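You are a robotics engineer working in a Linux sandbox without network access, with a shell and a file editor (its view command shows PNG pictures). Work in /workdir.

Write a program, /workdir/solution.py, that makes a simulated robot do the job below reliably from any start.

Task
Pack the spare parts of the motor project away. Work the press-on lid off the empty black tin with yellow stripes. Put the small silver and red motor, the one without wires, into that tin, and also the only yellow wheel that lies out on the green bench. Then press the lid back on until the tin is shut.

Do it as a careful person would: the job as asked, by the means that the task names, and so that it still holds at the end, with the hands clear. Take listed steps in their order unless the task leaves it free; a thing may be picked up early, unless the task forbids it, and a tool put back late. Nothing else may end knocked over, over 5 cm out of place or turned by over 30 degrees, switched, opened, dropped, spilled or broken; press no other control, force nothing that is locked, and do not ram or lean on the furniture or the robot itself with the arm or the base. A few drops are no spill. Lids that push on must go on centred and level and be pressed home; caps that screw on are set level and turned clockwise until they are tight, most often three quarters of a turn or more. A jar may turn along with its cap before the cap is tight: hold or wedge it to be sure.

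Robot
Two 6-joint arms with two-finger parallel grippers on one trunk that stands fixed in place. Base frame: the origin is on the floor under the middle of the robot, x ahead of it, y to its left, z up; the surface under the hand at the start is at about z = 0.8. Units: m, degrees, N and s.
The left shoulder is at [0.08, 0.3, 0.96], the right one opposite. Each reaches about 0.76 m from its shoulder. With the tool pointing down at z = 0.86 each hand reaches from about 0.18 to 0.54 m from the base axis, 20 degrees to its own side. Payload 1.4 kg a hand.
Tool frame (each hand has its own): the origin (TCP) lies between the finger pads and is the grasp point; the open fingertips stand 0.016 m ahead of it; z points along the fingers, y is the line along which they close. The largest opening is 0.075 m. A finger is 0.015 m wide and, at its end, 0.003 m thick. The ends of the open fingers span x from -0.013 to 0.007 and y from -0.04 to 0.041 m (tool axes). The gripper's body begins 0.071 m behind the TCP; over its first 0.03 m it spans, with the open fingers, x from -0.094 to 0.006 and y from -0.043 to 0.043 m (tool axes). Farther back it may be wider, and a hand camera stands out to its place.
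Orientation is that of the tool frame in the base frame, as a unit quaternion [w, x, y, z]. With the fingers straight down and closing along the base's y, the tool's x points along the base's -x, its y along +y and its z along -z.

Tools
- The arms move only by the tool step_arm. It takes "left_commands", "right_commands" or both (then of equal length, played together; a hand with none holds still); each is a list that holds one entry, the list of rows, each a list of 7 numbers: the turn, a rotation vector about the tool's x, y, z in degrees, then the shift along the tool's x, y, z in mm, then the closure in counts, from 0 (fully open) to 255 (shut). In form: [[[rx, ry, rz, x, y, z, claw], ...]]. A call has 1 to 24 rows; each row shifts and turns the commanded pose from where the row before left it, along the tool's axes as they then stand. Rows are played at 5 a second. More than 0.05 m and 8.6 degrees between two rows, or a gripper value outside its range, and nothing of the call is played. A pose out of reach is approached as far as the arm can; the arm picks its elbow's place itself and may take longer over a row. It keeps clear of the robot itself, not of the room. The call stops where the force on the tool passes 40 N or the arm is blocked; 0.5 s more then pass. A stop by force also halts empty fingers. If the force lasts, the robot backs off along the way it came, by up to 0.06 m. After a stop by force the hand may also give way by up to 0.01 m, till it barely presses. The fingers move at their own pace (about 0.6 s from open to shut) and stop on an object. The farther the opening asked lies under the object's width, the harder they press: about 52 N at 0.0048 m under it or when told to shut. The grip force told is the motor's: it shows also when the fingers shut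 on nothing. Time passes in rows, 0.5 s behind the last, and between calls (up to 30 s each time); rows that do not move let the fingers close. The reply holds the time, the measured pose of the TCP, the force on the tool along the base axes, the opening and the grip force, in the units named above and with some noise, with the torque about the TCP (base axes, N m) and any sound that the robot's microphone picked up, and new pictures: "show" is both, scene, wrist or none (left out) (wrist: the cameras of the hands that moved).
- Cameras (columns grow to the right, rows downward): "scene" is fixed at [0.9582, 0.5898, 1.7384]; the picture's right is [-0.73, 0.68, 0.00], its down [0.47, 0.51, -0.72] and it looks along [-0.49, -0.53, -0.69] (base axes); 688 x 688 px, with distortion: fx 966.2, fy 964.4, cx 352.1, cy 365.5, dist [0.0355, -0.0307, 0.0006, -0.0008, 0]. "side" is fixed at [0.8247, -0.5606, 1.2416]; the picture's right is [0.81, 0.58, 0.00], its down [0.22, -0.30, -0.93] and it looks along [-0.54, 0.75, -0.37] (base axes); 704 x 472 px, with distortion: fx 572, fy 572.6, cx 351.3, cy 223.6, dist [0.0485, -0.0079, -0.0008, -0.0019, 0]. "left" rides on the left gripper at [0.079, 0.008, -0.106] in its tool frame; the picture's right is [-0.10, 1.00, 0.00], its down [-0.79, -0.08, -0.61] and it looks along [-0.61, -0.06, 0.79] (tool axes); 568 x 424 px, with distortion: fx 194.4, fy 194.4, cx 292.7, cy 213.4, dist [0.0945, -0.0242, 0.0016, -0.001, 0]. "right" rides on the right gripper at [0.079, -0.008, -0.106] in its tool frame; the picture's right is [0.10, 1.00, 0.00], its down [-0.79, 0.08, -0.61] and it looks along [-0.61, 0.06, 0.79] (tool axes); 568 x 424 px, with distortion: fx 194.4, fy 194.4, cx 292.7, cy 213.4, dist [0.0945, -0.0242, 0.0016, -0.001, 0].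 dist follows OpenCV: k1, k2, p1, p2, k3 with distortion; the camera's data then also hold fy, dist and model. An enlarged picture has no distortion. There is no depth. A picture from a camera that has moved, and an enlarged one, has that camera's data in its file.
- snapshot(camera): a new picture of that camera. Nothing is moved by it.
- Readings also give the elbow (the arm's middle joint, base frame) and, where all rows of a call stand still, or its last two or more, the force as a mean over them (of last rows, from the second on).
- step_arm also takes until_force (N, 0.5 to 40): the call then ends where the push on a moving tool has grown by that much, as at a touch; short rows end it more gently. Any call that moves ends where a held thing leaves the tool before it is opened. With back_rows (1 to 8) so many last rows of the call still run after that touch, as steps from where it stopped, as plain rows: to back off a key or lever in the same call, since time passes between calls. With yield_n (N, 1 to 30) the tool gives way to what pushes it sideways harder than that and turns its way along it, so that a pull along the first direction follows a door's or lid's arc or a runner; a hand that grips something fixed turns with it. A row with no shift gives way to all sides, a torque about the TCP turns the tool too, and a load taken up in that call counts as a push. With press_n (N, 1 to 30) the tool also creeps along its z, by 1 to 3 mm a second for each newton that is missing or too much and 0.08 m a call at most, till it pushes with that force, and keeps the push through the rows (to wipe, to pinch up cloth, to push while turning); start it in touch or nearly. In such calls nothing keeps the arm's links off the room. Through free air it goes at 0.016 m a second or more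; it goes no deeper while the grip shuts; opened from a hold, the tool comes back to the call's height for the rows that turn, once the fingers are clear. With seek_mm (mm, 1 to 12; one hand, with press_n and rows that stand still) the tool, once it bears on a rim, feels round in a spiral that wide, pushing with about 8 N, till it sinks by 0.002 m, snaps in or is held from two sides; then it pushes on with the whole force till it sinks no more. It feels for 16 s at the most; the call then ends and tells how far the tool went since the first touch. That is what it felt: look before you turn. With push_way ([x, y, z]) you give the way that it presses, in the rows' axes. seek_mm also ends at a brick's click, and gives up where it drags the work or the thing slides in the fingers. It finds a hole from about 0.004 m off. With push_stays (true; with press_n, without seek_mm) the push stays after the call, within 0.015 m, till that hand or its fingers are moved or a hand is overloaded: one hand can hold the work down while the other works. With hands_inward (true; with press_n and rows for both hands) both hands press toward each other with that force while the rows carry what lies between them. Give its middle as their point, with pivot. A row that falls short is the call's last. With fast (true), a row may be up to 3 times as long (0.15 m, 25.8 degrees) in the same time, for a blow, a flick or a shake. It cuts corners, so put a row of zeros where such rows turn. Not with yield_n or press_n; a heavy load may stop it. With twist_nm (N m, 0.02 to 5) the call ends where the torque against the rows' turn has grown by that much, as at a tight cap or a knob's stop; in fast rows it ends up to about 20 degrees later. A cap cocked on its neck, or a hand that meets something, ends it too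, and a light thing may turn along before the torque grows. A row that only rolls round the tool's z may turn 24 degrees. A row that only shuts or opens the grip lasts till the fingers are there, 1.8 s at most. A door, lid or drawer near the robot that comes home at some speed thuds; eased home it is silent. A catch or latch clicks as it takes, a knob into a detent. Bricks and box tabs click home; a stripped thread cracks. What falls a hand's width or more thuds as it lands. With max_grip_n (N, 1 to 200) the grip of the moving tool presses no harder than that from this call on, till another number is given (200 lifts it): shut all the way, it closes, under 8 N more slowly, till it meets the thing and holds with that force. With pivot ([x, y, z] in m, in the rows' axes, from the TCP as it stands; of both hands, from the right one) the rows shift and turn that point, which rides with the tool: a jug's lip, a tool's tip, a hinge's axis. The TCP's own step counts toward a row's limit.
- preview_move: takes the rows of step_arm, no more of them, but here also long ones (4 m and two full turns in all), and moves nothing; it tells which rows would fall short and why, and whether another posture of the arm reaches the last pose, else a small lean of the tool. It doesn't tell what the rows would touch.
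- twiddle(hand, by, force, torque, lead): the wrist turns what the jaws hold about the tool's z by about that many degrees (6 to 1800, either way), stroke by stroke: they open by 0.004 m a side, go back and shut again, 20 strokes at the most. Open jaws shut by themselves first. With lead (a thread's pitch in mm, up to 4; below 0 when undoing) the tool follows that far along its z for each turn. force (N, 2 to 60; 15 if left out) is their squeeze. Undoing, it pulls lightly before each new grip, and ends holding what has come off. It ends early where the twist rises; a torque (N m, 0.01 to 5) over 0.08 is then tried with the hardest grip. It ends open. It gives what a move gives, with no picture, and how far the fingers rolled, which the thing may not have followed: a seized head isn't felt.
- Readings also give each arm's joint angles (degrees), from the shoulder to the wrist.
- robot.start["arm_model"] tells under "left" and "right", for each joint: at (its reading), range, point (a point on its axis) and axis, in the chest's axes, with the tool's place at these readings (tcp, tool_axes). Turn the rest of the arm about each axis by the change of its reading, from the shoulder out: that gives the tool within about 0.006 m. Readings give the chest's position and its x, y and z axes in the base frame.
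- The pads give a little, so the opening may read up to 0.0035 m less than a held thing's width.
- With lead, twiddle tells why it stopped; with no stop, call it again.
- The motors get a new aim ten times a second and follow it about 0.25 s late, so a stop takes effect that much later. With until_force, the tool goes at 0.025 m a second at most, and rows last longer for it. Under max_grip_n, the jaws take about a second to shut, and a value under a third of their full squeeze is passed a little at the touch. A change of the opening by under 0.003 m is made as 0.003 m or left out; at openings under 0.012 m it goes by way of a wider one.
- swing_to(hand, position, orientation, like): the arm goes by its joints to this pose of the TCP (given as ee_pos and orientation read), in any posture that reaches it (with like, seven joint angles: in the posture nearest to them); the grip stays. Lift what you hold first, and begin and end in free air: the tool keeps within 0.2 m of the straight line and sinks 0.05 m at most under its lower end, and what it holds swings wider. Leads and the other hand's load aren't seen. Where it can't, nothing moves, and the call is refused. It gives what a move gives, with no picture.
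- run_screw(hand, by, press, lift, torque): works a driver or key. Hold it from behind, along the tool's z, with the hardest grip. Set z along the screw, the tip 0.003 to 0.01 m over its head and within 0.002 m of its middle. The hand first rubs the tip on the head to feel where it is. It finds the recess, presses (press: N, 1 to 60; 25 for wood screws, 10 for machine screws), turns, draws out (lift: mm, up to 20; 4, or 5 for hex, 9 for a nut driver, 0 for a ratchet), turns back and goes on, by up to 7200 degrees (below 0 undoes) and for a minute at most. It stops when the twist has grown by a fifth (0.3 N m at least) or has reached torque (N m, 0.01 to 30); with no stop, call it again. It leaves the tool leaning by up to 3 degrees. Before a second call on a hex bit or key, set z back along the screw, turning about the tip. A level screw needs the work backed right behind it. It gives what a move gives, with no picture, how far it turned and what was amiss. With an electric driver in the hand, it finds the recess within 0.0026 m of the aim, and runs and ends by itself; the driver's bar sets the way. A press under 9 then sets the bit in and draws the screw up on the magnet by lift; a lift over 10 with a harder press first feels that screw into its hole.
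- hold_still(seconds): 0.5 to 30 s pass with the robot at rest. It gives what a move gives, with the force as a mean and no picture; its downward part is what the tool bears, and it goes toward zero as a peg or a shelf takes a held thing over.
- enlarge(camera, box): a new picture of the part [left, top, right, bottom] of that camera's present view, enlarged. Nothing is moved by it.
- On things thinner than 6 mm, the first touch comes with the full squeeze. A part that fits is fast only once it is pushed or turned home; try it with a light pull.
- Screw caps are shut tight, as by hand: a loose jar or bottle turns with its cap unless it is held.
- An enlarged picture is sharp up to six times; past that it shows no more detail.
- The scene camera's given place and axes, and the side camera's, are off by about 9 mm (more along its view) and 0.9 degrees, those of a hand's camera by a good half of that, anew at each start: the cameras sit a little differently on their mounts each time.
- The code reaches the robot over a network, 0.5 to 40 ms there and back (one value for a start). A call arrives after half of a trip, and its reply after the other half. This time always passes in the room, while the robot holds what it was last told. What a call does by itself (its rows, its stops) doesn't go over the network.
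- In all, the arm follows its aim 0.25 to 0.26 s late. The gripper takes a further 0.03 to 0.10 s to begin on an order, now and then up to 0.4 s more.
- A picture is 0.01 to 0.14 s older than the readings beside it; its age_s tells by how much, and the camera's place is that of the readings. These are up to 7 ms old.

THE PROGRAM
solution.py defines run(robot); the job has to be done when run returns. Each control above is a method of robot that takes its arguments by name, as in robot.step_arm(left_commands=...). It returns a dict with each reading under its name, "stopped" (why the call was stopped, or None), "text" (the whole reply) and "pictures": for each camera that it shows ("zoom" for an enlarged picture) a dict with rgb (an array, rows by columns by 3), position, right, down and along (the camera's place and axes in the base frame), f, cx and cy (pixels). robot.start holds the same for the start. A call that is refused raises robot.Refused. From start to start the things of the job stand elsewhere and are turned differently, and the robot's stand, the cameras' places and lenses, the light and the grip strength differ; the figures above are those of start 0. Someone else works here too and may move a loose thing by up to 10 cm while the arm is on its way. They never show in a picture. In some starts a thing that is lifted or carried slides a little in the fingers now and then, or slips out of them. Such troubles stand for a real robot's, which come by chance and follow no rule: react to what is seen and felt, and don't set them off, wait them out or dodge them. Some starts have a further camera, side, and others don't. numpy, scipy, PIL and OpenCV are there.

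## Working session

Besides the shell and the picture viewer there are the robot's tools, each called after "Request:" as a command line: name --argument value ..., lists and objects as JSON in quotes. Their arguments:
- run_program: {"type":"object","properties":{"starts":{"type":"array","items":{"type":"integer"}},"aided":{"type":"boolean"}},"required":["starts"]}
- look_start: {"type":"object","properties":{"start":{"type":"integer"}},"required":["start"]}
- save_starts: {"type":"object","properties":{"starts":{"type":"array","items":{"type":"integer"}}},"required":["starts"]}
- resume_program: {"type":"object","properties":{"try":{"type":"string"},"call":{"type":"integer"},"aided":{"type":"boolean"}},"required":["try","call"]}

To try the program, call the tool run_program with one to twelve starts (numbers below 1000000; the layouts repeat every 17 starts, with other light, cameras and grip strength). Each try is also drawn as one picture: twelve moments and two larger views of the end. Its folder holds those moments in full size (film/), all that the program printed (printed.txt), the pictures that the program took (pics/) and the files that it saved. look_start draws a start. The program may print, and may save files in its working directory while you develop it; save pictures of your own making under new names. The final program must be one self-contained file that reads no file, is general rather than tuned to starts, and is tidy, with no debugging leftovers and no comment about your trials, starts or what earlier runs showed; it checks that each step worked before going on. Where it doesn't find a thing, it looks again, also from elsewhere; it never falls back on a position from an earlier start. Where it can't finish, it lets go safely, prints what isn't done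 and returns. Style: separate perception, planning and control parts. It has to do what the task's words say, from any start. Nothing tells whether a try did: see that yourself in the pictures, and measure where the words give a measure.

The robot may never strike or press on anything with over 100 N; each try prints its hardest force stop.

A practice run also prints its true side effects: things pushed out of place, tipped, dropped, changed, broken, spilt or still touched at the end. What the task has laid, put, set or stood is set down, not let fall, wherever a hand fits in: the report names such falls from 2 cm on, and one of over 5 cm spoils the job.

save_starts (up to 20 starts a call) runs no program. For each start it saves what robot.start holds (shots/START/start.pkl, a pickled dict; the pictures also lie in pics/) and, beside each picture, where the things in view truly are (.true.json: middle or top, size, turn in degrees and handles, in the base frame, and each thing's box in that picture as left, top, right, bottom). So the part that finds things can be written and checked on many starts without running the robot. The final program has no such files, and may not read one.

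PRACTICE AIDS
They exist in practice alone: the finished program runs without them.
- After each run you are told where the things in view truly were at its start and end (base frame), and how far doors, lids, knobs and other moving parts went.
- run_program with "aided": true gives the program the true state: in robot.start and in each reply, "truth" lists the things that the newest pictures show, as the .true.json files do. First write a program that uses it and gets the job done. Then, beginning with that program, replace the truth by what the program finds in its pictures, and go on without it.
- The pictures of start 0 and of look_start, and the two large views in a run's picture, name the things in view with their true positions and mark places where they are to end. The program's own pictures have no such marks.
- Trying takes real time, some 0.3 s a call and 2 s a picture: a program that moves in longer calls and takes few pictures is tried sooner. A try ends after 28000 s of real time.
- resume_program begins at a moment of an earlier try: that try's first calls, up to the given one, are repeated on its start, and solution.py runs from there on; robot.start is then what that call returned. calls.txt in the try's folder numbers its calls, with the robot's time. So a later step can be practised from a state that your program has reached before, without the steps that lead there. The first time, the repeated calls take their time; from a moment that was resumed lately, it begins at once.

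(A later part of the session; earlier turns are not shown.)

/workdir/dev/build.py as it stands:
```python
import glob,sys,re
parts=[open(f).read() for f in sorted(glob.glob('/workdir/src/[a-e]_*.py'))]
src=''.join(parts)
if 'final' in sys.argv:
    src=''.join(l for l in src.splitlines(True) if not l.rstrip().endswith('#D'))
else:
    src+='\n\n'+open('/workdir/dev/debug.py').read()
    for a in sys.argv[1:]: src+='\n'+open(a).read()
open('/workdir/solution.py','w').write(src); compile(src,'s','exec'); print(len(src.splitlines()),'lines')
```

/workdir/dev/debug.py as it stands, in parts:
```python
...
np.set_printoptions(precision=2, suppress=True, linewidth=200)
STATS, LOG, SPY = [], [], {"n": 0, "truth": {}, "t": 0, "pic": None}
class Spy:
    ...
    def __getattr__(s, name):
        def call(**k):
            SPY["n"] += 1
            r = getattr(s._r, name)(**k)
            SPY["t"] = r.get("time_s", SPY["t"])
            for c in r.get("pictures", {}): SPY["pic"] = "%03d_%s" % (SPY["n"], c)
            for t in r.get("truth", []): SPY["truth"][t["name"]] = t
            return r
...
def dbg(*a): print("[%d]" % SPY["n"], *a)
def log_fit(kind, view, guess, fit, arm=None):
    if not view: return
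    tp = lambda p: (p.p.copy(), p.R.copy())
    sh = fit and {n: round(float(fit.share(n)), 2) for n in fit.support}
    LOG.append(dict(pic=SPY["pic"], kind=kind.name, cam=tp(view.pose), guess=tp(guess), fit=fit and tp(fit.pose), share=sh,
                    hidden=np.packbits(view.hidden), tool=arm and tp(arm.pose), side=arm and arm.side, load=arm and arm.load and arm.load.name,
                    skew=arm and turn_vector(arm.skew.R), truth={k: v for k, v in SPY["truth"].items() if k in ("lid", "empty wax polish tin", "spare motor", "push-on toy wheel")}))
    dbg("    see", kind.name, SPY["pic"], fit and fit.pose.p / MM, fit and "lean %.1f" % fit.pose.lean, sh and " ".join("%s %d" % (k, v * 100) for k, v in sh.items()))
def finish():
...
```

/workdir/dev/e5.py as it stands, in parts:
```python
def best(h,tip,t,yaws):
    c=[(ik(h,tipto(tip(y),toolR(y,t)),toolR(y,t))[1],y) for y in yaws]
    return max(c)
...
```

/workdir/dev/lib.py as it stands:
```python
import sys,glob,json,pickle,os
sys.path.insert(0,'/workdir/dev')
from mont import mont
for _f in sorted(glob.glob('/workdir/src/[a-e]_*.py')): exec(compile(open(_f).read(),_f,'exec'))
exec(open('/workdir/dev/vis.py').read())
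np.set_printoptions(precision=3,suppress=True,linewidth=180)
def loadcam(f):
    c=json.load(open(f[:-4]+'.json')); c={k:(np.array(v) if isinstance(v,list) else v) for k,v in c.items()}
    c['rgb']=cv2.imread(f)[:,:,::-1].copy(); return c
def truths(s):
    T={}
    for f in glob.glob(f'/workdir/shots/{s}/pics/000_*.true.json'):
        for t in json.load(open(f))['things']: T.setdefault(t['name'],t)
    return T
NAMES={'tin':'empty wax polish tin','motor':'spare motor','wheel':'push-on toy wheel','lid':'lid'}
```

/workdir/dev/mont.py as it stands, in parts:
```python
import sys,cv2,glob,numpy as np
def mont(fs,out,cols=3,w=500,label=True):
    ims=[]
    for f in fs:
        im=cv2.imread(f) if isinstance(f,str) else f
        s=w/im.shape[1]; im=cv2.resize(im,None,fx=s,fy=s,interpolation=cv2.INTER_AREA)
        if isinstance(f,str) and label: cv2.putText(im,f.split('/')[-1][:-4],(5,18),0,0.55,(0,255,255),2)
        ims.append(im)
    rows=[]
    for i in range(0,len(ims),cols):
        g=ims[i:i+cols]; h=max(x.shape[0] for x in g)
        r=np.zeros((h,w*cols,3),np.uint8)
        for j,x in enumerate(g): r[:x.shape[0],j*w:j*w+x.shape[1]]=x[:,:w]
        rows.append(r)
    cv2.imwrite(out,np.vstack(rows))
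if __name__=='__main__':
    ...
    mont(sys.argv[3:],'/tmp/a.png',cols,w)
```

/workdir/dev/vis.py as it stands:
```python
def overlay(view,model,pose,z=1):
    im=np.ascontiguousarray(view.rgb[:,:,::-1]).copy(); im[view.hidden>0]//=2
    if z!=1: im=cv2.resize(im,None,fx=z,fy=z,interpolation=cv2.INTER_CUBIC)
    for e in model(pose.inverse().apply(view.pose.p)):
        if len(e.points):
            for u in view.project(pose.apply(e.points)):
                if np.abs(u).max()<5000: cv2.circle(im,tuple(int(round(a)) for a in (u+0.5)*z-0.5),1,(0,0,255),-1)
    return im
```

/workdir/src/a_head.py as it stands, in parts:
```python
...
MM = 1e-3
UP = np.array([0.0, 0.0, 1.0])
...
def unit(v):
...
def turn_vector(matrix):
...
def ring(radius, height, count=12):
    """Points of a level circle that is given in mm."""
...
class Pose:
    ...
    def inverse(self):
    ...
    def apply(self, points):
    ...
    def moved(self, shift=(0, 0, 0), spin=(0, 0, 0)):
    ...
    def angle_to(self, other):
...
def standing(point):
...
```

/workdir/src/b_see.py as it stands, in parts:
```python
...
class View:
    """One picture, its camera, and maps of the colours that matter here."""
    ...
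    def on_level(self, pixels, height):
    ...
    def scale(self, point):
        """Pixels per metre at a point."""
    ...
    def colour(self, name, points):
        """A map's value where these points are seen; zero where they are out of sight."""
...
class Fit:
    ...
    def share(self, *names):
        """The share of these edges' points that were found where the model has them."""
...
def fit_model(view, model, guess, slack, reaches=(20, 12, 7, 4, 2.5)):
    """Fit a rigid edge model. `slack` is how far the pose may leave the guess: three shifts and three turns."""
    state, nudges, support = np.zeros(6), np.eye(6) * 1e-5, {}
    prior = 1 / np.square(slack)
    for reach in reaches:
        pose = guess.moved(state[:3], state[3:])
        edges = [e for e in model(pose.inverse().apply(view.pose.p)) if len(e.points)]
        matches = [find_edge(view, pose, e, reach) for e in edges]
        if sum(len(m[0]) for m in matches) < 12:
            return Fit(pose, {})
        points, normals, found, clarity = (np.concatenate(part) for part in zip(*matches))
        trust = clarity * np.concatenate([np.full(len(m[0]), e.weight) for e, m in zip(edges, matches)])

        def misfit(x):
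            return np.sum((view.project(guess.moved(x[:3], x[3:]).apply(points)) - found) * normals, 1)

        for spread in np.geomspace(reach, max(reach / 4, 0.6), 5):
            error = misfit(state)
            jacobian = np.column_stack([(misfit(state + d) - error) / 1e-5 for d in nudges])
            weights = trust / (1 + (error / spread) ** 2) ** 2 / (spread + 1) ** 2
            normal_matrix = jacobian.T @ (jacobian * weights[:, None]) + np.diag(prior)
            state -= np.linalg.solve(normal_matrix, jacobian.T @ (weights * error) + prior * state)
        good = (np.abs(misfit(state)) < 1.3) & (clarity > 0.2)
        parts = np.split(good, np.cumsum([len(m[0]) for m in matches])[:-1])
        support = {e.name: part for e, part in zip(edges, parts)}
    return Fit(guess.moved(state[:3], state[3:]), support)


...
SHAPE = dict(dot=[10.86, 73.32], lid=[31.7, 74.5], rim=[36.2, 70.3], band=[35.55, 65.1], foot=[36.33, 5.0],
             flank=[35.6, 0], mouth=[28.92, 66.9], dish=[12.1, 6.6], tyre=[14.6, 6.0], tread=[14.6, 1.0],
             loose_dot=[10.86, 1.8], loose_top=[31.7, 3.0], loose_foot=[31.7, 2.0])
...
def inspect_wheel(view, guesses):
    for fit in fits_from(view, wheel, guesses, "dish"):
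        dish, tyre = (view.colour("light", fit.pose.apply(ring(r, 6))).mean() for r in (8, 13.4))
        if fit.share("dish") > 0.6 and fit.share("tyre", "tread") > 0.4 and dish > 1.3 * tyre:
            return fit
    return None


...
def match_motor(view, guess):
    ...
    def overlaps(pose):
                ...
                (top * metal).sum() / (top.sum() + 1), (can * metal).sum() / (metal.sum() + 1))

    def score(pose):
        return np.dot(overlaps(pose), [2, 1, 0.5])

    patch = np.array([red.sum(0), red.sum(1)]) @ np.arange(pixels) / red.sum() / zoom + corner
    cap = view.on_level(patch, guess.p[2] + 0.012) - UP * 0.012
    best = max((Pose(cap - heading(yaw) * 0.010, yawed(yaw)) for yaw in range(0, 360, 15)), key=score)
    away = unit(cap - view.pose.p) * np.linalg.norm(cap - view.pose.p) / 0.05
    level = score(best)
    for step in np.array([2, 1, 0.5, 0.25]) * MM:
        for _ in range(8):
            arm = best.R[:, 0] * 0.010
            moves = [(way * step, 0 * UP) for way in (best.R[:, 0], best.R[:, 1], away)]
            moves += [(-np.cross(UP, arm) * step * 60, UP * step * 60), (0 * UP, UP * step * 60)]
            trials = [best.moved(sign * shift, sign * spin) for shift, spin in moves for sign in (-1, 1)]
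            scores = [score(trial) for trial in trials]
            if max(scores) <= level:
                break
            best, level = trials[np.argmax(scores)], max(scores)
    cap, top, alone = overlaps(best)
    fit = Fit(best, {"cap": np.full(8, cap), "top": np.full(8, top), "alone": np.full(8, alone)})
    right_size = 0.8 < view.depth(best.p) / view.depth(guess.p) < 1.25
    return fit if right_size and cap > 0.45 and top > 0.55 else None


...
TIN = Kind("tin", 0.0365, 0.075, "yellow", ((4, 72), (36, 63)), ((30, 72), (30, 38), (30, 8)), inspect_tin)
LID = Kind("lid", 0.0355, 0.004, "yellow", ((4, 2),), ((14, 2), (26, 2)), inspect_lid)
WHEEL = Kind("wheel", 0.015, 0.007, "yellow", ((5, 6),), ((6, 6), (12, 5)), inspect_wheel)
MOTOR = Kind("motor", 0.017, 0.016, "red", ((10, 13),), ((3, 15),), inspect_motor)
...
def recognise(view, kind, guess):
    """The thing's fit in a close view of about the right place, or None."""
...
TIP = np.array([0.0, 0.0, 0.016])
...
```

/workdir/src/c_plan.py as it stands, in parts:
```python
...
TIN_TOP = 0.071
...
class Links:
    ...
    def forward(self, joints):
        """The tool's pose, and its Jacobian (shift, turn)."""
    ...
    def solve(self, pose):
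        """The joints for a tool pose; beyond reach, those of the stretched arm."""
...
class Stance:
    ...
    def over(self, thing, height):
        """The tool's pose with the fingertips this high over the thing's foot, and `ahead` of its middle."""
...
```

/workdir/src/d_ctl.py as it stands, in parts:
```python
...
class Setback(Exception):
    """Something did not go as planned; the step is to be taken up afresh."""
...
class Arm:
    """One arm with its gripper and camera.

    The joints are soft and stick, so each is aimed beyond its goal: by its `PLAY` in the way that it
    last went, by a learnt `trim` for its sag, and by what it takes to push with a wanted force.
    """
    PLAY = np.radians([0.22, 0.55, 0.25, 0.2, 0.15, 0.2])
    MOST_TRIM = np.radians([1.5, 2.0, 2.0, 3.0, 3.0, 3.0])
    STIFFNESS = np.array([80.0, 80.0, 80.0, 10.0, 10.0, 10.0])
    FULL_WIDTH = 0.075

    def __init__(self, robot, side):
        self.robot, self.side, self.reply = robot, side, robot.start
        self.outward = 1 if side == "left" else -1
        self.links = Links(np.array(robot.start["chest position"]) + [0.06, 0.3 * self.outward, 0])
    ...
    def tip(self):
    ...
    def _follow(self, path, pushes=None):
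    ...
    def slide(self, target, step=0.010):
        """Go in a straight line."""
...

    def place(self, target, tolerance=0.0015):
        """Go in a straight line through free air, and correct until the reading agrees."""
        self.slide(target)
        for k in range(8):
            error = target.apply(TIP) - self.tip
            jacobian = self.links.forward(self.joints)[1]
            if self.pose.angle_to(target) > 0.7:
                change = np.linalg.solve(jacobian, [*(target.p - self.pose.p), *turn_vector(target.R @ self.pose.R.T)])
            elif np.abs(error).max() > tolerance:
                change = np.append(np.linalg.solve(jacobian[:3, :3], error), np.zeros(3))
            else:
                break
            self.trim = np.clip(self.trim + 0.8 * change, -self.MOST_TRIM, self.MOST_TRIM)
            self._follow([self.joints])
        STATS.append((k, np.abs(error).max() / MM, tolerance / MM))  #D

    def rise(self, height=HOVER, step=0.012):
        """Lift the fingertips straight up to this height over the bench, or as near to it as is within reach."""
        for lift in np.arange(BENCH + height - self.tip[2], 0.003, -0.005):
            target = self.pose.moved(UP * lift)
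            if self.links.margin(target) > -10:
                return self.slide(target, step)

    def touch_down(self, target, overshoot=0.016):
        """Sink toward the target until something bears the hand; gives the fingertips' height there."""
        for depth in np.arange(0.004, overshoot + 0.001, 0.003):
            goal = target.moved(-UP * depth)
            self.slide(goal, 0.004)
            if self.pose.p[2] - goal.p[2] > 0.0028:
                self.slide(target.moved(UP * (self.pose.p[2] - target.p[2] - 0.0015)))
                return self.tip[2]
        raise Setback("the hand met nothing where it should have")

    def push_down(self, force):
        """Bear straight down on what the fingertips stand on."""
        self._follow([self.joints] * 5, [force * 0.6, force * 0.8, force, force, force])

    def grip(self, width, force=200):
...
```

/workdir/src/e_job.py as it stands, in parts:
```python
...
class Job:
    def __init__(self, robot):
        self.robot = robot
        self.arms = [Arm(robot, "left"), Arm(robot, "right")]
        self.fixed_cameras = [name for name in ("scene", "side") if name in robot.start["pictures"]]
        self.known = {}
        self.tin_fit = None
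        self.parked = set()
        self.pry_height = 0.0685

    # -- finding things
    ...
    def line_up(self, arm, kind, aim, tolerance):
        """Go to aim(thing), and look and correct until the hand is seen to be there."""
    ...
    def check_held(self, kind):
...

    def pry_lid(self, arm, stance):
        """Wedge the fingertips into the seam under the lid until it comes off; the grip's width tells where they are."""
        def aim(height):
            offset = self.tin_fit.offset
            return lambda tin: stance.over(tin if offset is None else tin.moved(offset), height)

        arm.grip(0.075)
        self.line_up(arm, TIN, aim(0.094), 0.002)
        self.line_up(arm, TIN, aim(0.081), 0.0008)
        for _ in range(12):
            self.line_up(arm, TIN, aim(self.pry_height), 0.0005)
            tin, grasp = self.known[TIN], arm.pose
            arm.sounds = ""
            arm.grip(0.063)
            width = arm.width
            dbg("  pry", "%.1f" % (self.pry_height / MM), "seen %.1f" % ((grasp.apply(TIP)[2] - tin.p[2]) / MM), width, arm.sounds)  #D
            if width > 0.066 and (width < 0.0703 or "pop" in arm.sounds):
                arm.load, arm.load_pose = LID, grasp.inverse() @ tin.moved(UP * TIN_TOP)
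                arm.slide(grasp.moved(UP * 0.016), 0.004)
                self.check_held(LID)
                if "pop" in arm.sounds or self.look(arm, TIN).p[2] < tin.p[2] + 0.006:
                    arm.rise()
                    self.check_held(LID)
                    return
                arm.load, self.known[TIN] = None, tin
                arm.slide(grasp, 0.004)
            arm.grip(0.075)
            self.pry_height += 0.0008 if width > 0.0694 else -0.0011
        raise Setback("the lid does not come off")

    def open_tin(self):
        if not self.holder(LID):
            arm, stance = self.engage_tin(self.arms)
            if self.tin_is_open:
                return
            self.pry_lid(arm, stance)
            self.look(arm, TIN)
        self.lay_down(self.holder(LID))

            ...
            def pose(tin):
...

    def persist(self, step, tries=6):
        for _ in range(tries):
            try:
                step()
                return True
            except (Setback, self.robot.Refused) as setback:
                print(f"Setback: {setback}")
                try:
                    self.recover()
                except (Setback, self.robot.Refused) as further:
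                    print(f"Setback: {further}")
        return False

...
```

```bash
cd /workdir; python3 - <<'E'
import re
def sub(f,a,b,n=1):
    s=open(f).read(); assert s.count(a)>=1,(f,a); open(f,'w').write(s.replace(a,b) if n==0 else s.replace(a,b,n))
B='src/b_see.py'; D='src/d_ctl.py'; J='src/e_job.py'
sub(B,'tyre=[14.6, 6.0], tread=[14.6, 1.0]','tyre=[14.88, 5.55], tread=[14.95, 0.55]')
sub(B,'good = (np.abs(misfit(state)) < 1.3) & (clarity > 0.2)','good = (np.abs(misfit(state)) < max(1.3, 0.3 * MM * view.scale(pose.p))) & (clarity > 0.2)')
sub(B,'''view.colour("light", fit.pose.apply(ring(r, 6))).mean() for r in (8, 13.4))
        if fit.share("dish") > 0.6 and fit.share("tyre", "tread") > 0.4 and dish > 1.3 * tyre:''','''view.colour("warm", fit.pose.apply(ring(r, 6))).mean() for r in (9, 13.4))
        if fit.share("dish") > 0.6 and fit.share("tyre", "tread") > 0.4 and dish > tyre + 0.1:''')
sub(B,'''        return np.dot(overlaps(pose), [2, 1, 0.5])''','''        return np.dot(overlaps(pose), [2, 1, 0.5]) - 0.05 * ((pose.p[2] - guess.p[2]) / 0.015) ** 2''')
sub(B,'''away = unit(cap - view.pose.p) * np.linalg.norm(cap - view.pose.p) / 0.05''','''away = unit(cap - view.pose.p) * 4''')
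sub(B,'''    right_size = 0.8 < view.depth(best.p) / view.depth(guess.p) < 1.25
    return fit if right_size and cap > 0.45 and top > 0.55 else None''','''    return fit if cap > 0.5 and top > 0.55 and (alone > 0.4 or cap > 0.7) else None''')
s=open(D).read()
a=s.index('    def place(self'); b=s.index('    def rise(self')
s=s[:a]+'''    def place(self, target, tolerance=0.0015):
        """Go in a straight line through free air, and correct until the reading agrees.

        The shoulder sticks most, so the last corrections are left to the other joints.
        """
        self.slide(target)
        for k in range(12):
            error = target.apply(TIP) - self.tip
            jacobian, change = self.links.forward(self.joints)[1], np.zeros(6)
            if self.pose.angle_to(target) > 1.0:
                change = np.linalg.solve(jacobian, [*(target.p - self.pose.p), *turn_vector(target.R @ self.pose.R.T)])
            elif np.abs(error).max() > tolerance:
                movers = [0, 1, 2] if np.abs(error).max() > 0.0022 else [0, 2, 3]
                change[movers] = np.linalg.solve(jacobian[:3, movers], error)
                change[np.abs(change) * np.linalg.norm(jacobian[:3], axis=0) < tolerance / 2] = 0
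            if not change.any():
                break
            self.trim = np.clip(self.trim + 0.7 * change, -self.MOST_TRIM, self.MOST_TRIM)
            self._follow([self.joints])
        STATS.append((k, np.abs(error).max() / MM, tolerance / MM))  #D

'''+s[b:]
a=s.index('    def touch_down(self'); b=s.index('    def push_down(self')
s=s[:a]+'''    def touch_down(self, target, reach=0.016):
        """Sink to the target and up to `reach` beyond, until the hand stops following; gives the fingertips' height."""
        heights = []
        trace = []  #D
        for depth in np.arange(0.0, reach + 0.0091, 0.003):
            goal = target.moved(-UP * depth)
            self.slide(goal, 0.004)
            heights.append(self.tip[2])
            trace.append((self.tip - target.apply(TIP)) / MM)  #D
            if len(heights) > 2 and heights[-3] - heights[-1] < 0.0015 and self.pose.p[2] - goal.p[2] > 0.004:
                self.slide(target.moved(UP * (self.pose.p[2] - target.p[2] - 0.003)))
                dbg("    touch z", np.array(trace)[:, 2].round(1), "xy", trace[0][:2].round(1), trace[-1][:2].round(1), "eased", ((self.tip - target.apply(TIP)) / MM).round(1))  #D
                return self.tip[2]
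        dbg("    touch z", np.array(trace)[:, 2].round(1))  #D
        raise Setback("the hand met nothing where it should have")

'''+s[b:]
s=s.replace('[0.22, 0.55, 0.25, 0.2, 0.15, 0.2]','[0.1, 0.45, 0.17, 0.15, 0.1, 0.1]')
open(D,'w').write(s)
s=open(J).read()
a=s.index('    def pry_lid(self'); b=s.index('    def open_tin(self')
s=s[:a]+'''    def pry_lid(self, arm, stance):
        """Wedge the fingertips into the seam under the lid until it pops; the grip's width tells where they are."""
        def aim(tin):
            return stance.over(tin if self.tin_fit.offset is None else tin.moved(self.tin_fit.offset), height)

        arm.grip(0.075)
        for height, tolerance in ((0.094, 0.002), (0.081, 0.0008)):
            self.line_up(arm, TIN, aim, tolerance)
        height = 0.0665
        for _ in range(14):
            self.line_up(arm, TIN, aim, 0.0005)
            tin, grasp = self.known[TIN], arm.pose
            height = arm.tip[2] - tin.p[2]
            arm.sounds = ""
            arm.grip(0.063)
            dbg("  pry", "seen %.1f" % (height / MM), "x %.1f" % (arm.pose.R[:2, 0] @ (arm.tip - tin.p)[:2] / MM), arm.width, arm.reply[arm.side + "_finger_force"], arm.sounds)  #D
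            if "pop" in arm.sounds:
                arm.load, arm.load_pose = LID, grasp.inverse() @ tin.moved(UP * TIN_TOP)
                arm.rise(step=0.008)
                self.check_held(LID)
                return
            height += 0.0007 if arm.width > 0.069 else -0.001
            arm.grip(0.075)
        raise Setback("the lid does not come off")

'''+s[b:]
s=s.replace("        self.pry_height = 0.0685\n","")
s=s.replace("def persist(self, step, tries=6):","def persist(self, step, tries=2):")
open(J,'w').write(s)
s=open('dev/debug.py').read()
s=s.replace('''for c in r.get("pictures", {}): SPY["pic"] = "%03d_%s" % (SPY["n"], c)''','''for c in r.get("pictures", {}): SPY["pic"] += 1''').replace('"pic": None','"pic": 0')
s=s.replace('''SPY["pic"], fit and fit.pose.p / MM''','''"#%d" % SPY["pic"], fit and (fit.pose.p / MM).round(1)''')
open('dev/debug.py','w').write(s)
E
cat >> dev/lib.py <<'E'
def picfile(run,k):
    return sorted((f for f in glob.glob(f'/workdir/runs/{run}/pics/*.png') if not os.path.basename(f).startswith('000_')),key=lambda f:int(os.path.basename(f).split('_')[0]))[k-1]
def logview(run,e):
    v=View(loadcam(picfile(run,e['pic'])),Pose(*e['cam'])); v.hidden=np.unpackbits(e['hidden'])[:v.hidden.size].reshape(v.hidden.shape).copy(); return v
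def loadlog(run): return pickle.load(open(f'/workdir/runs/{run}/log.pkl','rb'))
KINDS={'tin':TIN,'lid':LID,'wheel':WHEEL,'motor':MOTOR}
E
cd dev; cat > t_w2.py <<'E'
from lib import *
for n,k in (('028',WHEEL),('030',WHEEL),('013',MOTOR),('015',MOTOR),('026',MOTOR),('022',MOTOR),('036',WHEEL),('037',WHEEL),('038',WHEEL)):
    v=View(loadcam(f'../runs/025_start0/pics/{n}_zoom.png')); g=standing(v.on_level(v.size/2,0.8+k.height/2)-k.middle)
    f=recognise(v,k,g); print(n,k.name,f and (f.pose.p/MM,{k:round(f.share(k),2) for k in f.support}))
E
python3 t_w2.py; cd ..; python3 dev/build.py
```

```text
028 wheel (array([518.332, 119.844, 804.977]), {'dish': np.float64(1.0), 'tyre': np.float64(1.0), 'tread': np.float64(1.0)})
030 wheel (array([516.886, 136.571, 799.992]), {'dish': np.float64(1.0), 'tyre': np.float64(0.41), 'tread': np.float64(0.45)})
013 motor (array([ 505.425, -161.554,  794.1  ]), {'cap': np.float32(0.86), 'top': np.float32(0.92), 'alone': np.float32(0.94)})
015 motor (array([ 492.654, -119.407,  777.703]), {'cap': np.float32(0.77), 'top': np.float32(0.98), 'alone': np.float32(0.91)})
026 motor None
022 motor None
036 wheel (array([518.432, 119.945, 805.18 ]), {'dish': np.float64(1.0), 'tyre': np.float64(1.0), 'tread': np.float64(1.0)})
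037 wheel None
038 wheel None
1390 lines
```

Request:
run_program --starts '[0]' --aided true

```text
start 0: the program ran to its end; ended at 169 s after 221 calls; force stops 0; side effects: tin wax was pushed out of place; tin wax is still touched; tin wax/cap is still touched; picture: runs/028_start0/film.png
truly, at the start (base frame, m): empty wax polish tin middle [0.455, 0.015, 0.835], turned -75.0 degrees; spare motor middle [0.515, -0.152, 0.808], turned -90.0 degrees; push-on toy wheel middle [0.524, 0.12, 0.803], turned -104.0 degrees; lolly stick middle [0.603, 0.425, 0.801], turned -92.0 degrees; white motor lead middle [0.664, -0.252, 0.809]; wood offcut middle [0.63, -0.44, 0.805], turned -75.0 degrees; lolly stick middle [0.625, 0.44, 0.801], turned -87.0 degrees; lid middle [0.455, 0.015, 0.873], turned -75.0 degrees; wired motor middle [0.675, -0.223, 0.808], turned 90.0 degrees; blue motor lead middle [0.683, -0.256, 0.809]; hot glue stick middle [0.679, 0.381, 0.803], turned -171.0 degrees; hot glue stick middle [0.696, 0.365, 0.803], turned 177.0 degrees; sawn pine block middle [0.7, -0.385, 0.81], turned 5.0 degrees; wood offcut middle [0.615, -0.53, 0.805], turned -35.0 degrees; hot glue stick middle [0.717, 0.37, 0.803], turned 4.0 degrees; ringed propeller middle [0.669, -0.083, 0.816], turned -90.0 degrees
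truly, at the end (base frame, m): empty wax polish tin middle [0.369, 0.077, 0.872], turned -66.0 degrees; spare motor middle [0.515, -0.152, 0.808], turned -90.0 degrees; push-on toy wheel middle [0.524, 0.12, 0.803], turned -104.0 degrees; lid middle [0.37, 0.077, 0.91], turned -66.0 degrees; toy phone bottle middle [0.668, -0.003, 0.81], turned 87.0 degrees; wood offcut middle [0.63, -0.44, 0.805], turned -75.0 degrees; stalked bottle cap middle [0.671, -0.064, 0.81], turned 89.0 degrees; ringed propeller middle [0.669, -0.083, 0.816], turned -90.0 degrees; pinwheel pin middle [0.669, -0.083, 0.816], turned to 0.0 degrees (shut 0.0, open 360.0); wood offcut middle [0.615, -0.53, 0.805], turned -35.0 degrees; white motor lead middle [0.664, -0.252, 0.809]; sawn pine block middle [0.7, -0.385, 0.81], turned 5.0 degrees; blue motor lead middle [0.683, -0.256, 0.809]; wired motor middle [0.675, -0.223, 0.808], turned 90.0 degrees; notched wooden stick middle [0.748, -0.001, 0.809], turned -90.0 degrees; wired motor shaft middle [0.675, -0.204, 0.807], turned to 0.0 degrees (shut 0.0, open 360.0)
truly, parts that move: black push-in terminal turns from 0 (shut) to 90 (open) degrees: 0 at the start, 0 to 0 on the way, 0 at the end; red push-in terminal turns from 0 (shut) to 90 (open) degrees: 0 at the start, 0 to 0 on the way, 0 at the end; red spare motor shaft turns from 0 (shut) to 360 (open) degrees: 0 at the start, 0 to 0 on the way, 0 at the end; pinwheel pin turns from 0 (shut) to 360 (open) degrees: 0 at the start, 0 to 0 on the way, 0 at the end; wired motor shaft turns from 0 (shut) to 360 (open) degrees: 0 at the start, 0 to 0 on the way, 0 at the end
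lank 88 lid 100 dot 100
[117]   line_up tin h 67.6 err [-0.77 -0.82  0.44] ang 0.4
[118]   pry seen 67.6 x -0.0 0.0702 52.0 
[122]     see tin #24 [457.8  18.8 799.5] lean 0.0 rim 94 band 100 foot 93 flank 88 lid 100 dot 100
[122]   line_up tin h 68.8 err [-0.12 -0.71 -0.49] ang 0.3
[123]   pry seen 68.8 x 0.3 0.0702 51.2 
[126]     see tin #25 [457.2  18.  799.3] lean 0.0 rim 95 band 100 foot 93 flank 85 lid 97 dot 100
[126]   line_up tin h 69.7 err [-0.23 -0.37 -0.21] ang 0.4
[127]   pry seen 69.7 x 0.1 0.0702 51.5 
[131]     see tin #26 [456.9  17.9 799.2] lean 0.1 rim 99 band 100 foot 93 flank 88 lid 100 dot 100
[131]   line_up tin h 71.0 err [ 0.41 -0.71 -0.61] ang 0.3
[132]   pry seen 71.0 x 0.7 0.0684 50.6 pop
[134]     see tin #27 None None None
[136]     see tin #29 [451.4  20.7 834.5] lean 1.4 rim 85 band 100 foot 93 flank 88 lid 100 dot 100
[137]     see tin #30 None None None
Setback: the tin is not where it was
[141]   spots 228 5
[145]   spots 207 1
[149]   spots 197 1
[153]   spots 191 1
[157]   spots 190 0
[161]   spots 169 15
Setback: no bare place was found for the lid
[168]   spots 228 58
[172]   spots 210 44
[176]   spots 190 57
[180]   spots 175 41
[184]   spots 163 15
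[188]   spots 162 49
Setback: no bare place was found for the lid
[195]   spots 228 1
[199]   spots 214 35
[203]   spots 193 0
[207]   spots 175 16
[211]   spots 164 55
[215]   spots 146 28
Setback: no bare place was found for the lid
Not done: taking the lid off, putting the motor in, putting the wheel in, pressing the lid on
calls 221 t 168.8 looks 22 place: n 15 iters 4.3 unsettled 2
....................................................................................................................................................................................................................................................................................................................................................................................................................................................................................................................................................................................................................................................................................................................................................................................................................................................................................................................................
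```

```bash
cd /workdir; grep -v "see " runs/028_start0/printed.txt | head -60 | cut -c1-200; grep "see " runs/028_start0/printed.txt | head -8 | cut -c1-160
```

```text
[14] DONE getting ready
[14] engage tin left Stance(yaw=-30, tilt=20, ahead=0.0, merit=np.float64(45.331499582722415)) [0.46 0.03 0.8 ]
[20]   line_up tin h 91.8 err [-0.67 -1.53  2.24] ang 0.6
[26]   line_up tin h 80.8 err [0.11 0.1  0.19] ang 0.5
[40]   line_up tin h 67.8 err [ 0.46  0.87 -1.33] ang 0.6
[52]   line_up tin h 66.4 err [0.67 0.63 0.09] ang 0.6
[53]   pry seen 66.4 x 0.1 0.0713 43.5 
[56]   line_up tin h 66.3 err [ 0.13 -0.17  0.76] ang 0.6
[57]   pry seen 66.3 x 0.2 0.0713 42.8 
[61]   line_up tin h 66.6 err [-0.15 -0.42  0.48] ang 0.6
[62]   pry seen 66.6 x 0.1 0.0713 43.3 
[66]   line_up tin h 66.7 err [-0.09 -0.37  0.53] ang 0.5
[67]   pry seen 66.7 x 0.5 0.0702 51.7 
[81]   line_up tin h 68.1 err [ 3.48 -3.69 -0.63] ang 0.4
[90]   line_up tin h 67.4 err [-0.67 -0.7   0.07] ang 0.4
[91]   pry seen 67.4 x -0.1 0.0702 51.2 
[94]   line_up tin h 67.3 err [ 0.22 -0.89  0.76] ang 0.6
[95]   pry seen 67.3 x 0.6 0.0702 51.8 
[103]   line_up tin h 68.3 err [ 0.62  1.24 -0.27] ang 0.4
[117]   line_up tin h 67.6 err [-0.77 -0.82  0.44] ang 0.4
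[118]   pry seen 67.6 x -0.0 0.0702 52.0 
[122]   line_up tin h 68.8 err [-0.12 -0.71 -0.49] ang 0.3
[123]   pry seen 68.8 x 0.3 0.0702 51.2 
[126]   line_up tin h 69.7 err [-0.23 -0.37 -0.21] ang 0.4
[127]   pry seen 69.7 x 0.1 0.0702 51.5 
[131]   line_up tin h 71.0 err [ 0.41 -0.71 -0.61] ang 0.3
[132]   pry seen 71.0 x 0.7 0.0684 50.6 pop
Setback: the tin is not where it was
[141]   spots 228 5
[145]   spots 207 1
[149]   spots 197 1
[153]   spots 191 1
[157]   spots 190 0
[161]   spots 169 15
Setback: no bare place was found for the lid
[168]   spots 228 58
[172]   spots 210 44
[176]   spots 190 57
[180]   spots 175 41
[184]   spots 163 15
[188]   spots 162 49
Setback: no bare place was found for the lid
[195]   spots 228 1
[199]   spots 214 35
[203]   spots 193 0
[207]   spots 175 16
[211]   spots 164 55
[215]   spots 146 28
Setback: no bare place was found for the lid
Not done: taking the lid off, putting the motor in, putting the wheel in, pressing the lid on
calls 221 t 168.8 looks 22 place: n 15 iters 4.3 unsettled 2
........................................................................................................................................................................................................
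[10]     see tin #6 [460.2  26.7 824.3] lean 0.8 rim 100 band 100 foot 98 flank 56 dot 100
[12]     see motor #8 [ 505.7 -161.4  794.1] lean 0.0 cap 87 top 92 alone 93
[14]     see wheel #10 [518.3 119.8 804.9] lean 0.6 dish 100 tyre 100 tread 100
[16]     see tin #11 [446.3  21.4 799.6] lean 3.3 rim 99 band 100 foot 89 flank 75 lid 100 dot 100
[20]     see tin #12 [453.1  21.5 799.7] lean 0.1 rim 99 band 100 foot 90 flank 67 lid 100 dot 100
[26]     see tin #13 [452.8  21.5 799.6] lean 0.0 rim 99 band 100 foot 95 flank 67 lid 100 dot 100
[40]     see tin #14 [453.6  22.7 798.9] lean 0.0 rim 98 band 100 foot 95 flank 71 lid 97 dot 100
[52]     see tin #15 [454.1  23.5 798.9] lean 0.0 rim 98 band 100 foot 95 flank 71 lid 100 dot 100
```

```bash
cd /workdir/dev; cat > show.py <<'E'
from lib import *
run=sys.argv[1]; ims=[]
for k in map(int,sys.argv[4:]): ims.append(cv2.imread(picfile(run,k)))
mont(ims,'/tmp/a.png',int(sys.argv[2]),int(sys.argv[3]))
E
python3 show.py 028_start0 3 480 25 26 27 28 29 30
```

```text
(no output)
```

View /tmp/a.png

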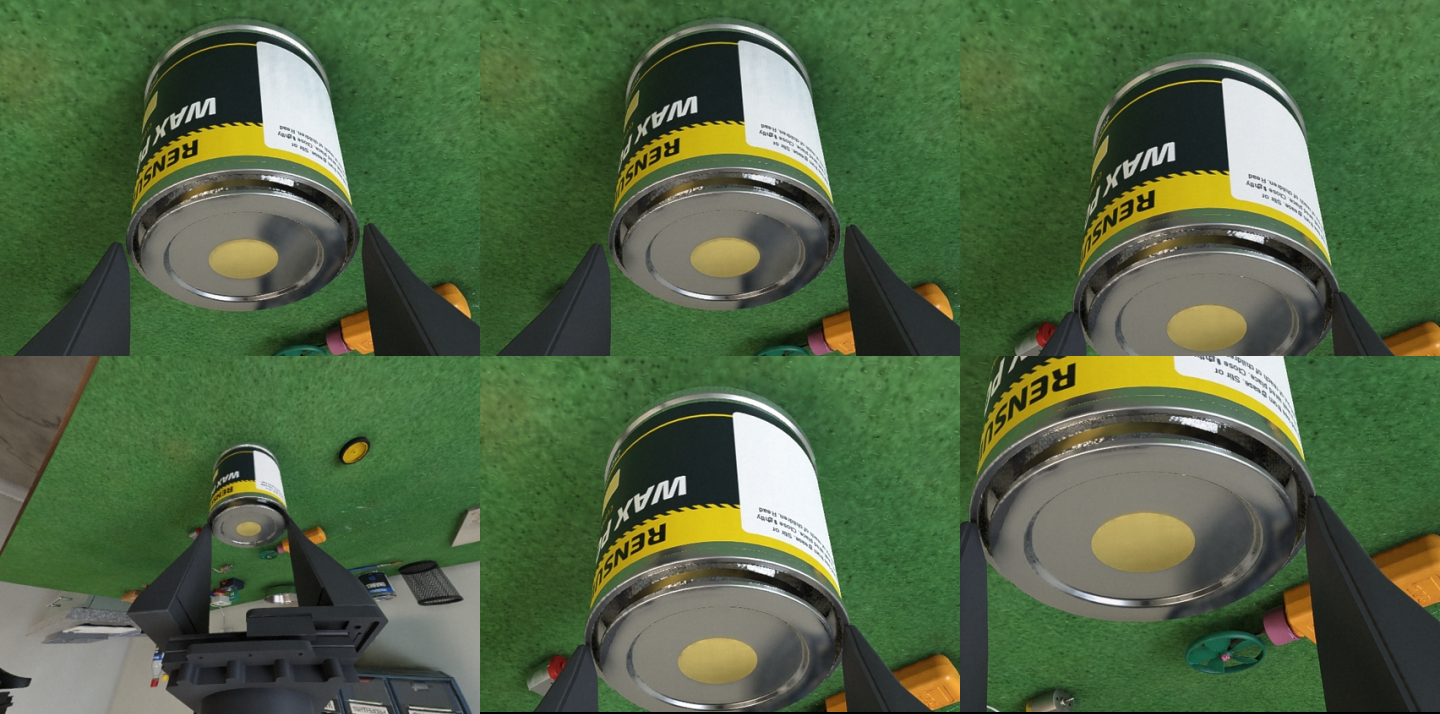

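```bash
cd /workdir; for i in 5 6 7 8 9 10; do echo "--- e$i"; cat dev/e$i.py; done | cut -c1-260
```

```text
--- e5
def best(h,tip,t,yaws):
    c=[(ik(h,tipto(tip(y),toolR(y,t)),toolR(y,t))[1],y) for y in yaws]
    return max(c)
def run(robot):
    S=robot.start['pictures']; g=lambda n:np.array(truth(robot.start,n)['centre']); T=g('empty wax polish tin')
    data={'T':T,'shots':[],'start':robot.start}
    arms={h:Arm(robot,h) for h in ('left','right')}
    def shot(A,tag,P,half,claw=None):
        r=A.go(A.p,A.R,claw,hold=2,show='wrist'); c=r['pictures'][A.h]
        z=zoom_at(robot,A.h,c,P,half) if P is not None else robot.enlarge(camera=A.h,box=[215,160,375,260])['pictures']['zoom']
        data['shots'].append(dict(tag=tag,h=A.h,pose=pose(r,A.h),w=r[A.h+'_width'],q=r[A.h+'_joint angles'],full=c,zoom=z))
    d=lambda y:np.array([np.cos(np.radians(y)),np.sin(np.radians(y)),0])
    top=np.array([T[0],T[1],0.875])
    for h,A in arms.items():
        home=(A.p+[0,0,0.07],A.R)
        shot(A,'f_open',None,0,0); shot(A,'f_mid',None,0,200); A.go(*home,0)
        obj=g('spare motor' if h=='right' else 'push-on toy wheel')
        ys=range(-90,91,10)
        m,y=best(h,lambda y:obj+[0,0,.06]-0.02*d(y),15,[70,80,90] if h=='right' else ys)
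        R=toolR(y,15)
        if np.linalg.norm((obj-T)[:2])>0.14:
            P=tipto(obj+[0,0,.06]-0.02*d(y),R); A.go(P+[0,0,.06],R); A.go(P,R); shot(A,'obj',obj,0.04); A.go(P+[0,0,.06],R)
        poses=[('a',25,0.05,0.04),('d',48,0.02,0.0)] if h=='right' else [('a',25,0.05,0.04),('b',0,0.025,0.0),('c',-25,0.025,0.0)]
        for tag,t,up,back in poses:
            m,y=best(h,lambda y:top+[0,0,up]-back*d(y),t,range(40,100,10) if tag=='c' else ys)
            if m<3: continue
            R=toolR(y,t); P=tipto(top+[0,0,up]-back*d(y),R)
            A.go(P+[0,0,.03],R); A.go(P,R); shot(A,tag,T+[0,0,.01],0.068); A.go(P+[0,0,.03],R)
        A.go(*home)
    pickle.dump(data,open('data.pkl','wb'))
--- e6
def run(robot):
    T=np.array(truth(robot.start,'empty wax polish tin')['centre']); tin=Pose(np.array([T[0],T[1],0.8]),np.eye(3))
    A=Arm(robot,'left'); A.calibrate(); yaw=-55; tip=[0,0,16]
    A.go(A.cmd.moved([0,0,0.05]))
    A.go(at_tin(tin,yaw,0,tip,[0,0,120])); tin=A.see_tin(tin)
    A.to(at_tin(tin,yaw,0,tip,[0,0,90])); tin=A.see_tin(tin)
    A.to(at_tin(tin,yaw,0,tip,[0,0,81]),verbose=True); tin=A.see_tin(tin)
    for z in (77,75.5,74.5,73.5,72.5,71.5,70.5,69,67,64,60):
        n=A.to(at_tin(tin,yaw,0,tip,[0,0,z]),tol=0.0005)
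        tin=A.see_tin(tin); rel=tin.inverse()@A.pose
        a=[rel.apply(np.array([0,s*33,16])*MM)/MM for s in(-1,1)]
        r=A.go(A.cmd,85,hold=4,max_grip_n=12); w=A.width
        tin=A.see_tin(tin); rel=tin.inverse()@A.pose
        print(z,n,'tips z',a[0][2].round(2),a[1][2].round(2),'xy',rel.apply([0,0,.016])/MM,'w',w,r['left_finger_force'],A.force)
        A.go(A.cmd,0,hold=2)
    A.go(A.cmd.moved([0,0,0.05]))
--- e7
import time,re
def run(robot):
    Ls=Arm(robot,'left'); Rs=Arm(robot,'right'); arms={'left':Ls,'right':Rs}
    tin=Pose(np.array([0.43,0.03,0.8]),np.eye(3)); tip=[0,0,16]
    for tH,h,s in [(-45,34,3),(-55,50,0),(-62,62,0),(45,20,-8),(60,39,-8),(70,56,-5)]:
      print('H',tH,h,s)
      for d in (0,30,60,90,120,150,180):
        line=[]
        for tL in (-30,-15,0,12,25,40):
            best=(-99,)
            for H,L in (('right','left'),('left','right')):
                for y in range(-180,180,10):
                    pH=at_tin(tin,y,tH,tip,heading(y)*s*np.sign(tH)+UP*h)
                    for sg in (1,-1):
                        pL=at_tin(tin,y+sg*d,tL,tip,[0,0,71])
                        m=min(ik(H,pH.p,pH.R)[1],ik(L,pL.p,pL.R)[1])
                        if m>best[0]: best=(m,H,L,y,pH,pL)
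            m,H,L,y,pH,pL=best
            offs=[np.array([0,0.1*(1 if L=='left' else -1),0.08]),np.zeros(3)]+[r*MM*sg*a for r in (5,10,16) for a in (heading(y),heading(y+90),UP) for sg in (1,-1)]
            rH=rows_between(arms[H].cmd,pH,0,1); rL=[]; c=arms[L].cmd
            for o in offs:
                t=pL.moved(o); rL+=rows_between(c,t,0,1); c=t
            rH+=[[0]*7]*(len(offs)-1)
            r=robot.preview_move(**{H+'_commands':[rH],L+'_commands':[rL]})
            bad=[int(x) for g in re.findall(r'fall short: row ([\d, ]+)',r['text']) for x in re.findall(r'\d+',g)]
            bad=[b for b in bad if b>1]
            c=16 if not bad else {0:-1,1:0,2:5,3:10}[0 if min(bad)==2 else 1+(min(bad)-3)//6]
            line.append('%3d(%3d)'%(c,m))
        print('  d',d,' '.join(line))
--- e8
def report(A):
    q=ik(A.h,A.pose.p,A.pose.R)[0]; qc=ik(A.h,A.cmd.p,A.cmd.R)[0]; J=fk(A.h,q)[1]
    tau=J.T@np.array([*A.force,*A.r[A.h+'_wrist_torque']])
    print(A.h,'F',A.force,'dq',qc-q,'tau',tau,'K',(-tau/np.radians(qc-q)).round(0))
def run(robot):
    T=np.array(truth(robot.start,'empty wax polish tin')['centre']); tin=Pose(np.array([T[0],T[1],0.8]),np.eye(3))
    H=Arm(robot,'right'); L=Arm(robot,'left'); H.calibrate(); L.calibrate(); tip=[0,0,16]; y=70; t=58
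    H.go(H.cmd.moved([0,0,0.06]))
    H.go(at_tin(tin,y,t,tip,heading(y)*-60+UP*110)); tin=H.see_tin(tin); print(tin.p,tin.lean,{k:round(H.fit.share(k),2) for k in H.fit.support})
    for s,z in ((-55,70),(-50,42),(-25,42),(-8,42)):
        H.to(at_tin(tin,y,t,tip,heading(y)*s+UP*z),tol=0.001,n=5); t2=H.see_tin(tin,lid=False,half=0.05); print(t2.p,t2.lean,{k:round(H.fit.share(k),2) for k in H.fit.support})
        if H.fit.share('foot','band')>0.5: tin=t2
    H.go(H.cmd,255,hold=3,show='both'); print(H.width,H.r['right_finger_force'],tr(H.r)); report(H)
    p0=H.pose
    for f in (5,10,15,20):
        H.go(loaded('right',p0,[0,0,-f]),hold=3); report(H); print('   moved',(H.pose.p-p0.p)/MM,np.degrees(turn_vector(H.pose.R@p0.R.T)),H.r['right_joint angles'])
    H.go(p0,hold=2,show='both'); print(tr(H.r))
--- e9
def run(robot):
    T=np.array(truth(robot.start,'empty wax polish tin')['centre']); tin0=Pose(np.array([T[0],T[1],0.8]),np.eye(3))
    H=Arm(robot,'right'); H.claw=255; L=Arm(robot,'left'); L.calibrate(); tip=[0,0,16]; y=70; tl=-35; p0=H.pose; tin=tin0
    L.go(L.cmd.moved([0,0,0.04]))
    L.travel(at_tin(tin,y,tl,tip,heading(y)*30+UP*115)); print(L.r['text'][:200]); tin=L.see_tin(tin)
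    for s,z in ((18,98),(8,88),(2,80),(2,74),(2,70)):
        L.to(at_tin(tin,y,tl,tip,heading(y)*s+UP*z),tol=0.0007,n=6); tin=L.see_tin(tin,half=0.05)
        rel=tin.inverse()@L.pose
        print(s,z,rel.apply([0,0,.016])/MM,round(tin.lean,1),{k:float(round(L.fit.share(k),2)) for k in L.fit.support},L.force)
    for k in range(4):
        L.go(L.cmd,60,hold=4,max_grip_n=12); print('w',L.width,(tin.inverse()@L.pose).apply([0,0,.016])/MM)
        if 0.066<L.width<0.0698: break
        dz=0.001 if L.width>0.068 else -0.0015
        p=L.pose; L.go(L.cmd,0,hold=2); L.settle(p.moved([0,0,dz]),tol=0.0004)
    L.go(L.cmd,255,hold=4,max_grip_n=200,show='both'); print('w',L.width); robot.snapshot(camera='side')
    H.go(loaded('right',p0,[0,0,-15]),hold=1); q0=L.pose
    for f in range(2,31,2):
        r=L.go(loaded('left',q0,[0,0,f]),hold=2,show='scene' )
        print(f,L.force,(L.pose.p-q0.p)/MM,L.width,'H',np.array(r['right_ft_force']),(np.array(r['right_ee_pos'])-p0.p)/MM,tr(r),r.get('sound',''))
        if r['stopped'] or L.pose.p[2]-q0.p[2]>0.025: break
    print(r['text'][-300:]); robot.snapshot(camera='side'); robot.snapshot(camera='left')
--- e10
def run(robot):
    L=Arm(robot,'left'); L.claw=255; p0=L.pose; tip=np.array([0,0,.016]); keys=set(L.r)
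    def rep(tag): print(tag,L.width,(L.pose.p-p0.p)/MM,L.force,[t[1:] for t in tr(L.r)],L.r['stopped'],[(k,L.r[k]) for k in L.r if k not in keys and 'mean' not in k],L.r['text'].split('time_s')[0])
    L.settle(p0.moved([0.001,-0.0005,-0.008]),tol=0.0005)
    L.settle(p0.moved([0.001,-0.0005,-0.0135]),tol=0.0005); L.go(L.cmd,hold=2,show='scene'); rep('down'); p1=L.pose
    L.go(L.cmd,0,hold=2,show='scene'); rep('open')
    L.go(p1.moved([0,0,0.02])); L.go(L.cmd,255,hold=3); L.to(p1.moved([0,0,0.005]),tol=0.001); q0=p1.moved([0,0,0.002])
    for f in (3,7,12,18,24,30,36):
        L.go(loaded('left',q0,[0,0,-f]),hold=2,show='scene'); rep(f)
        if L.r['stopped']: break
    L.go(p1.moved([0,0,0.02])); L.go(L.cmd,0,hold=3); L.to(p1.moved([0,0,0.001]),tol=0.0006)
    L.go(L.cmd,75,hold=4,max_grip_n=10); L.go(L.cmd.moved([0,0,0.018]),hold=2,show='scene'); rep('test')
```

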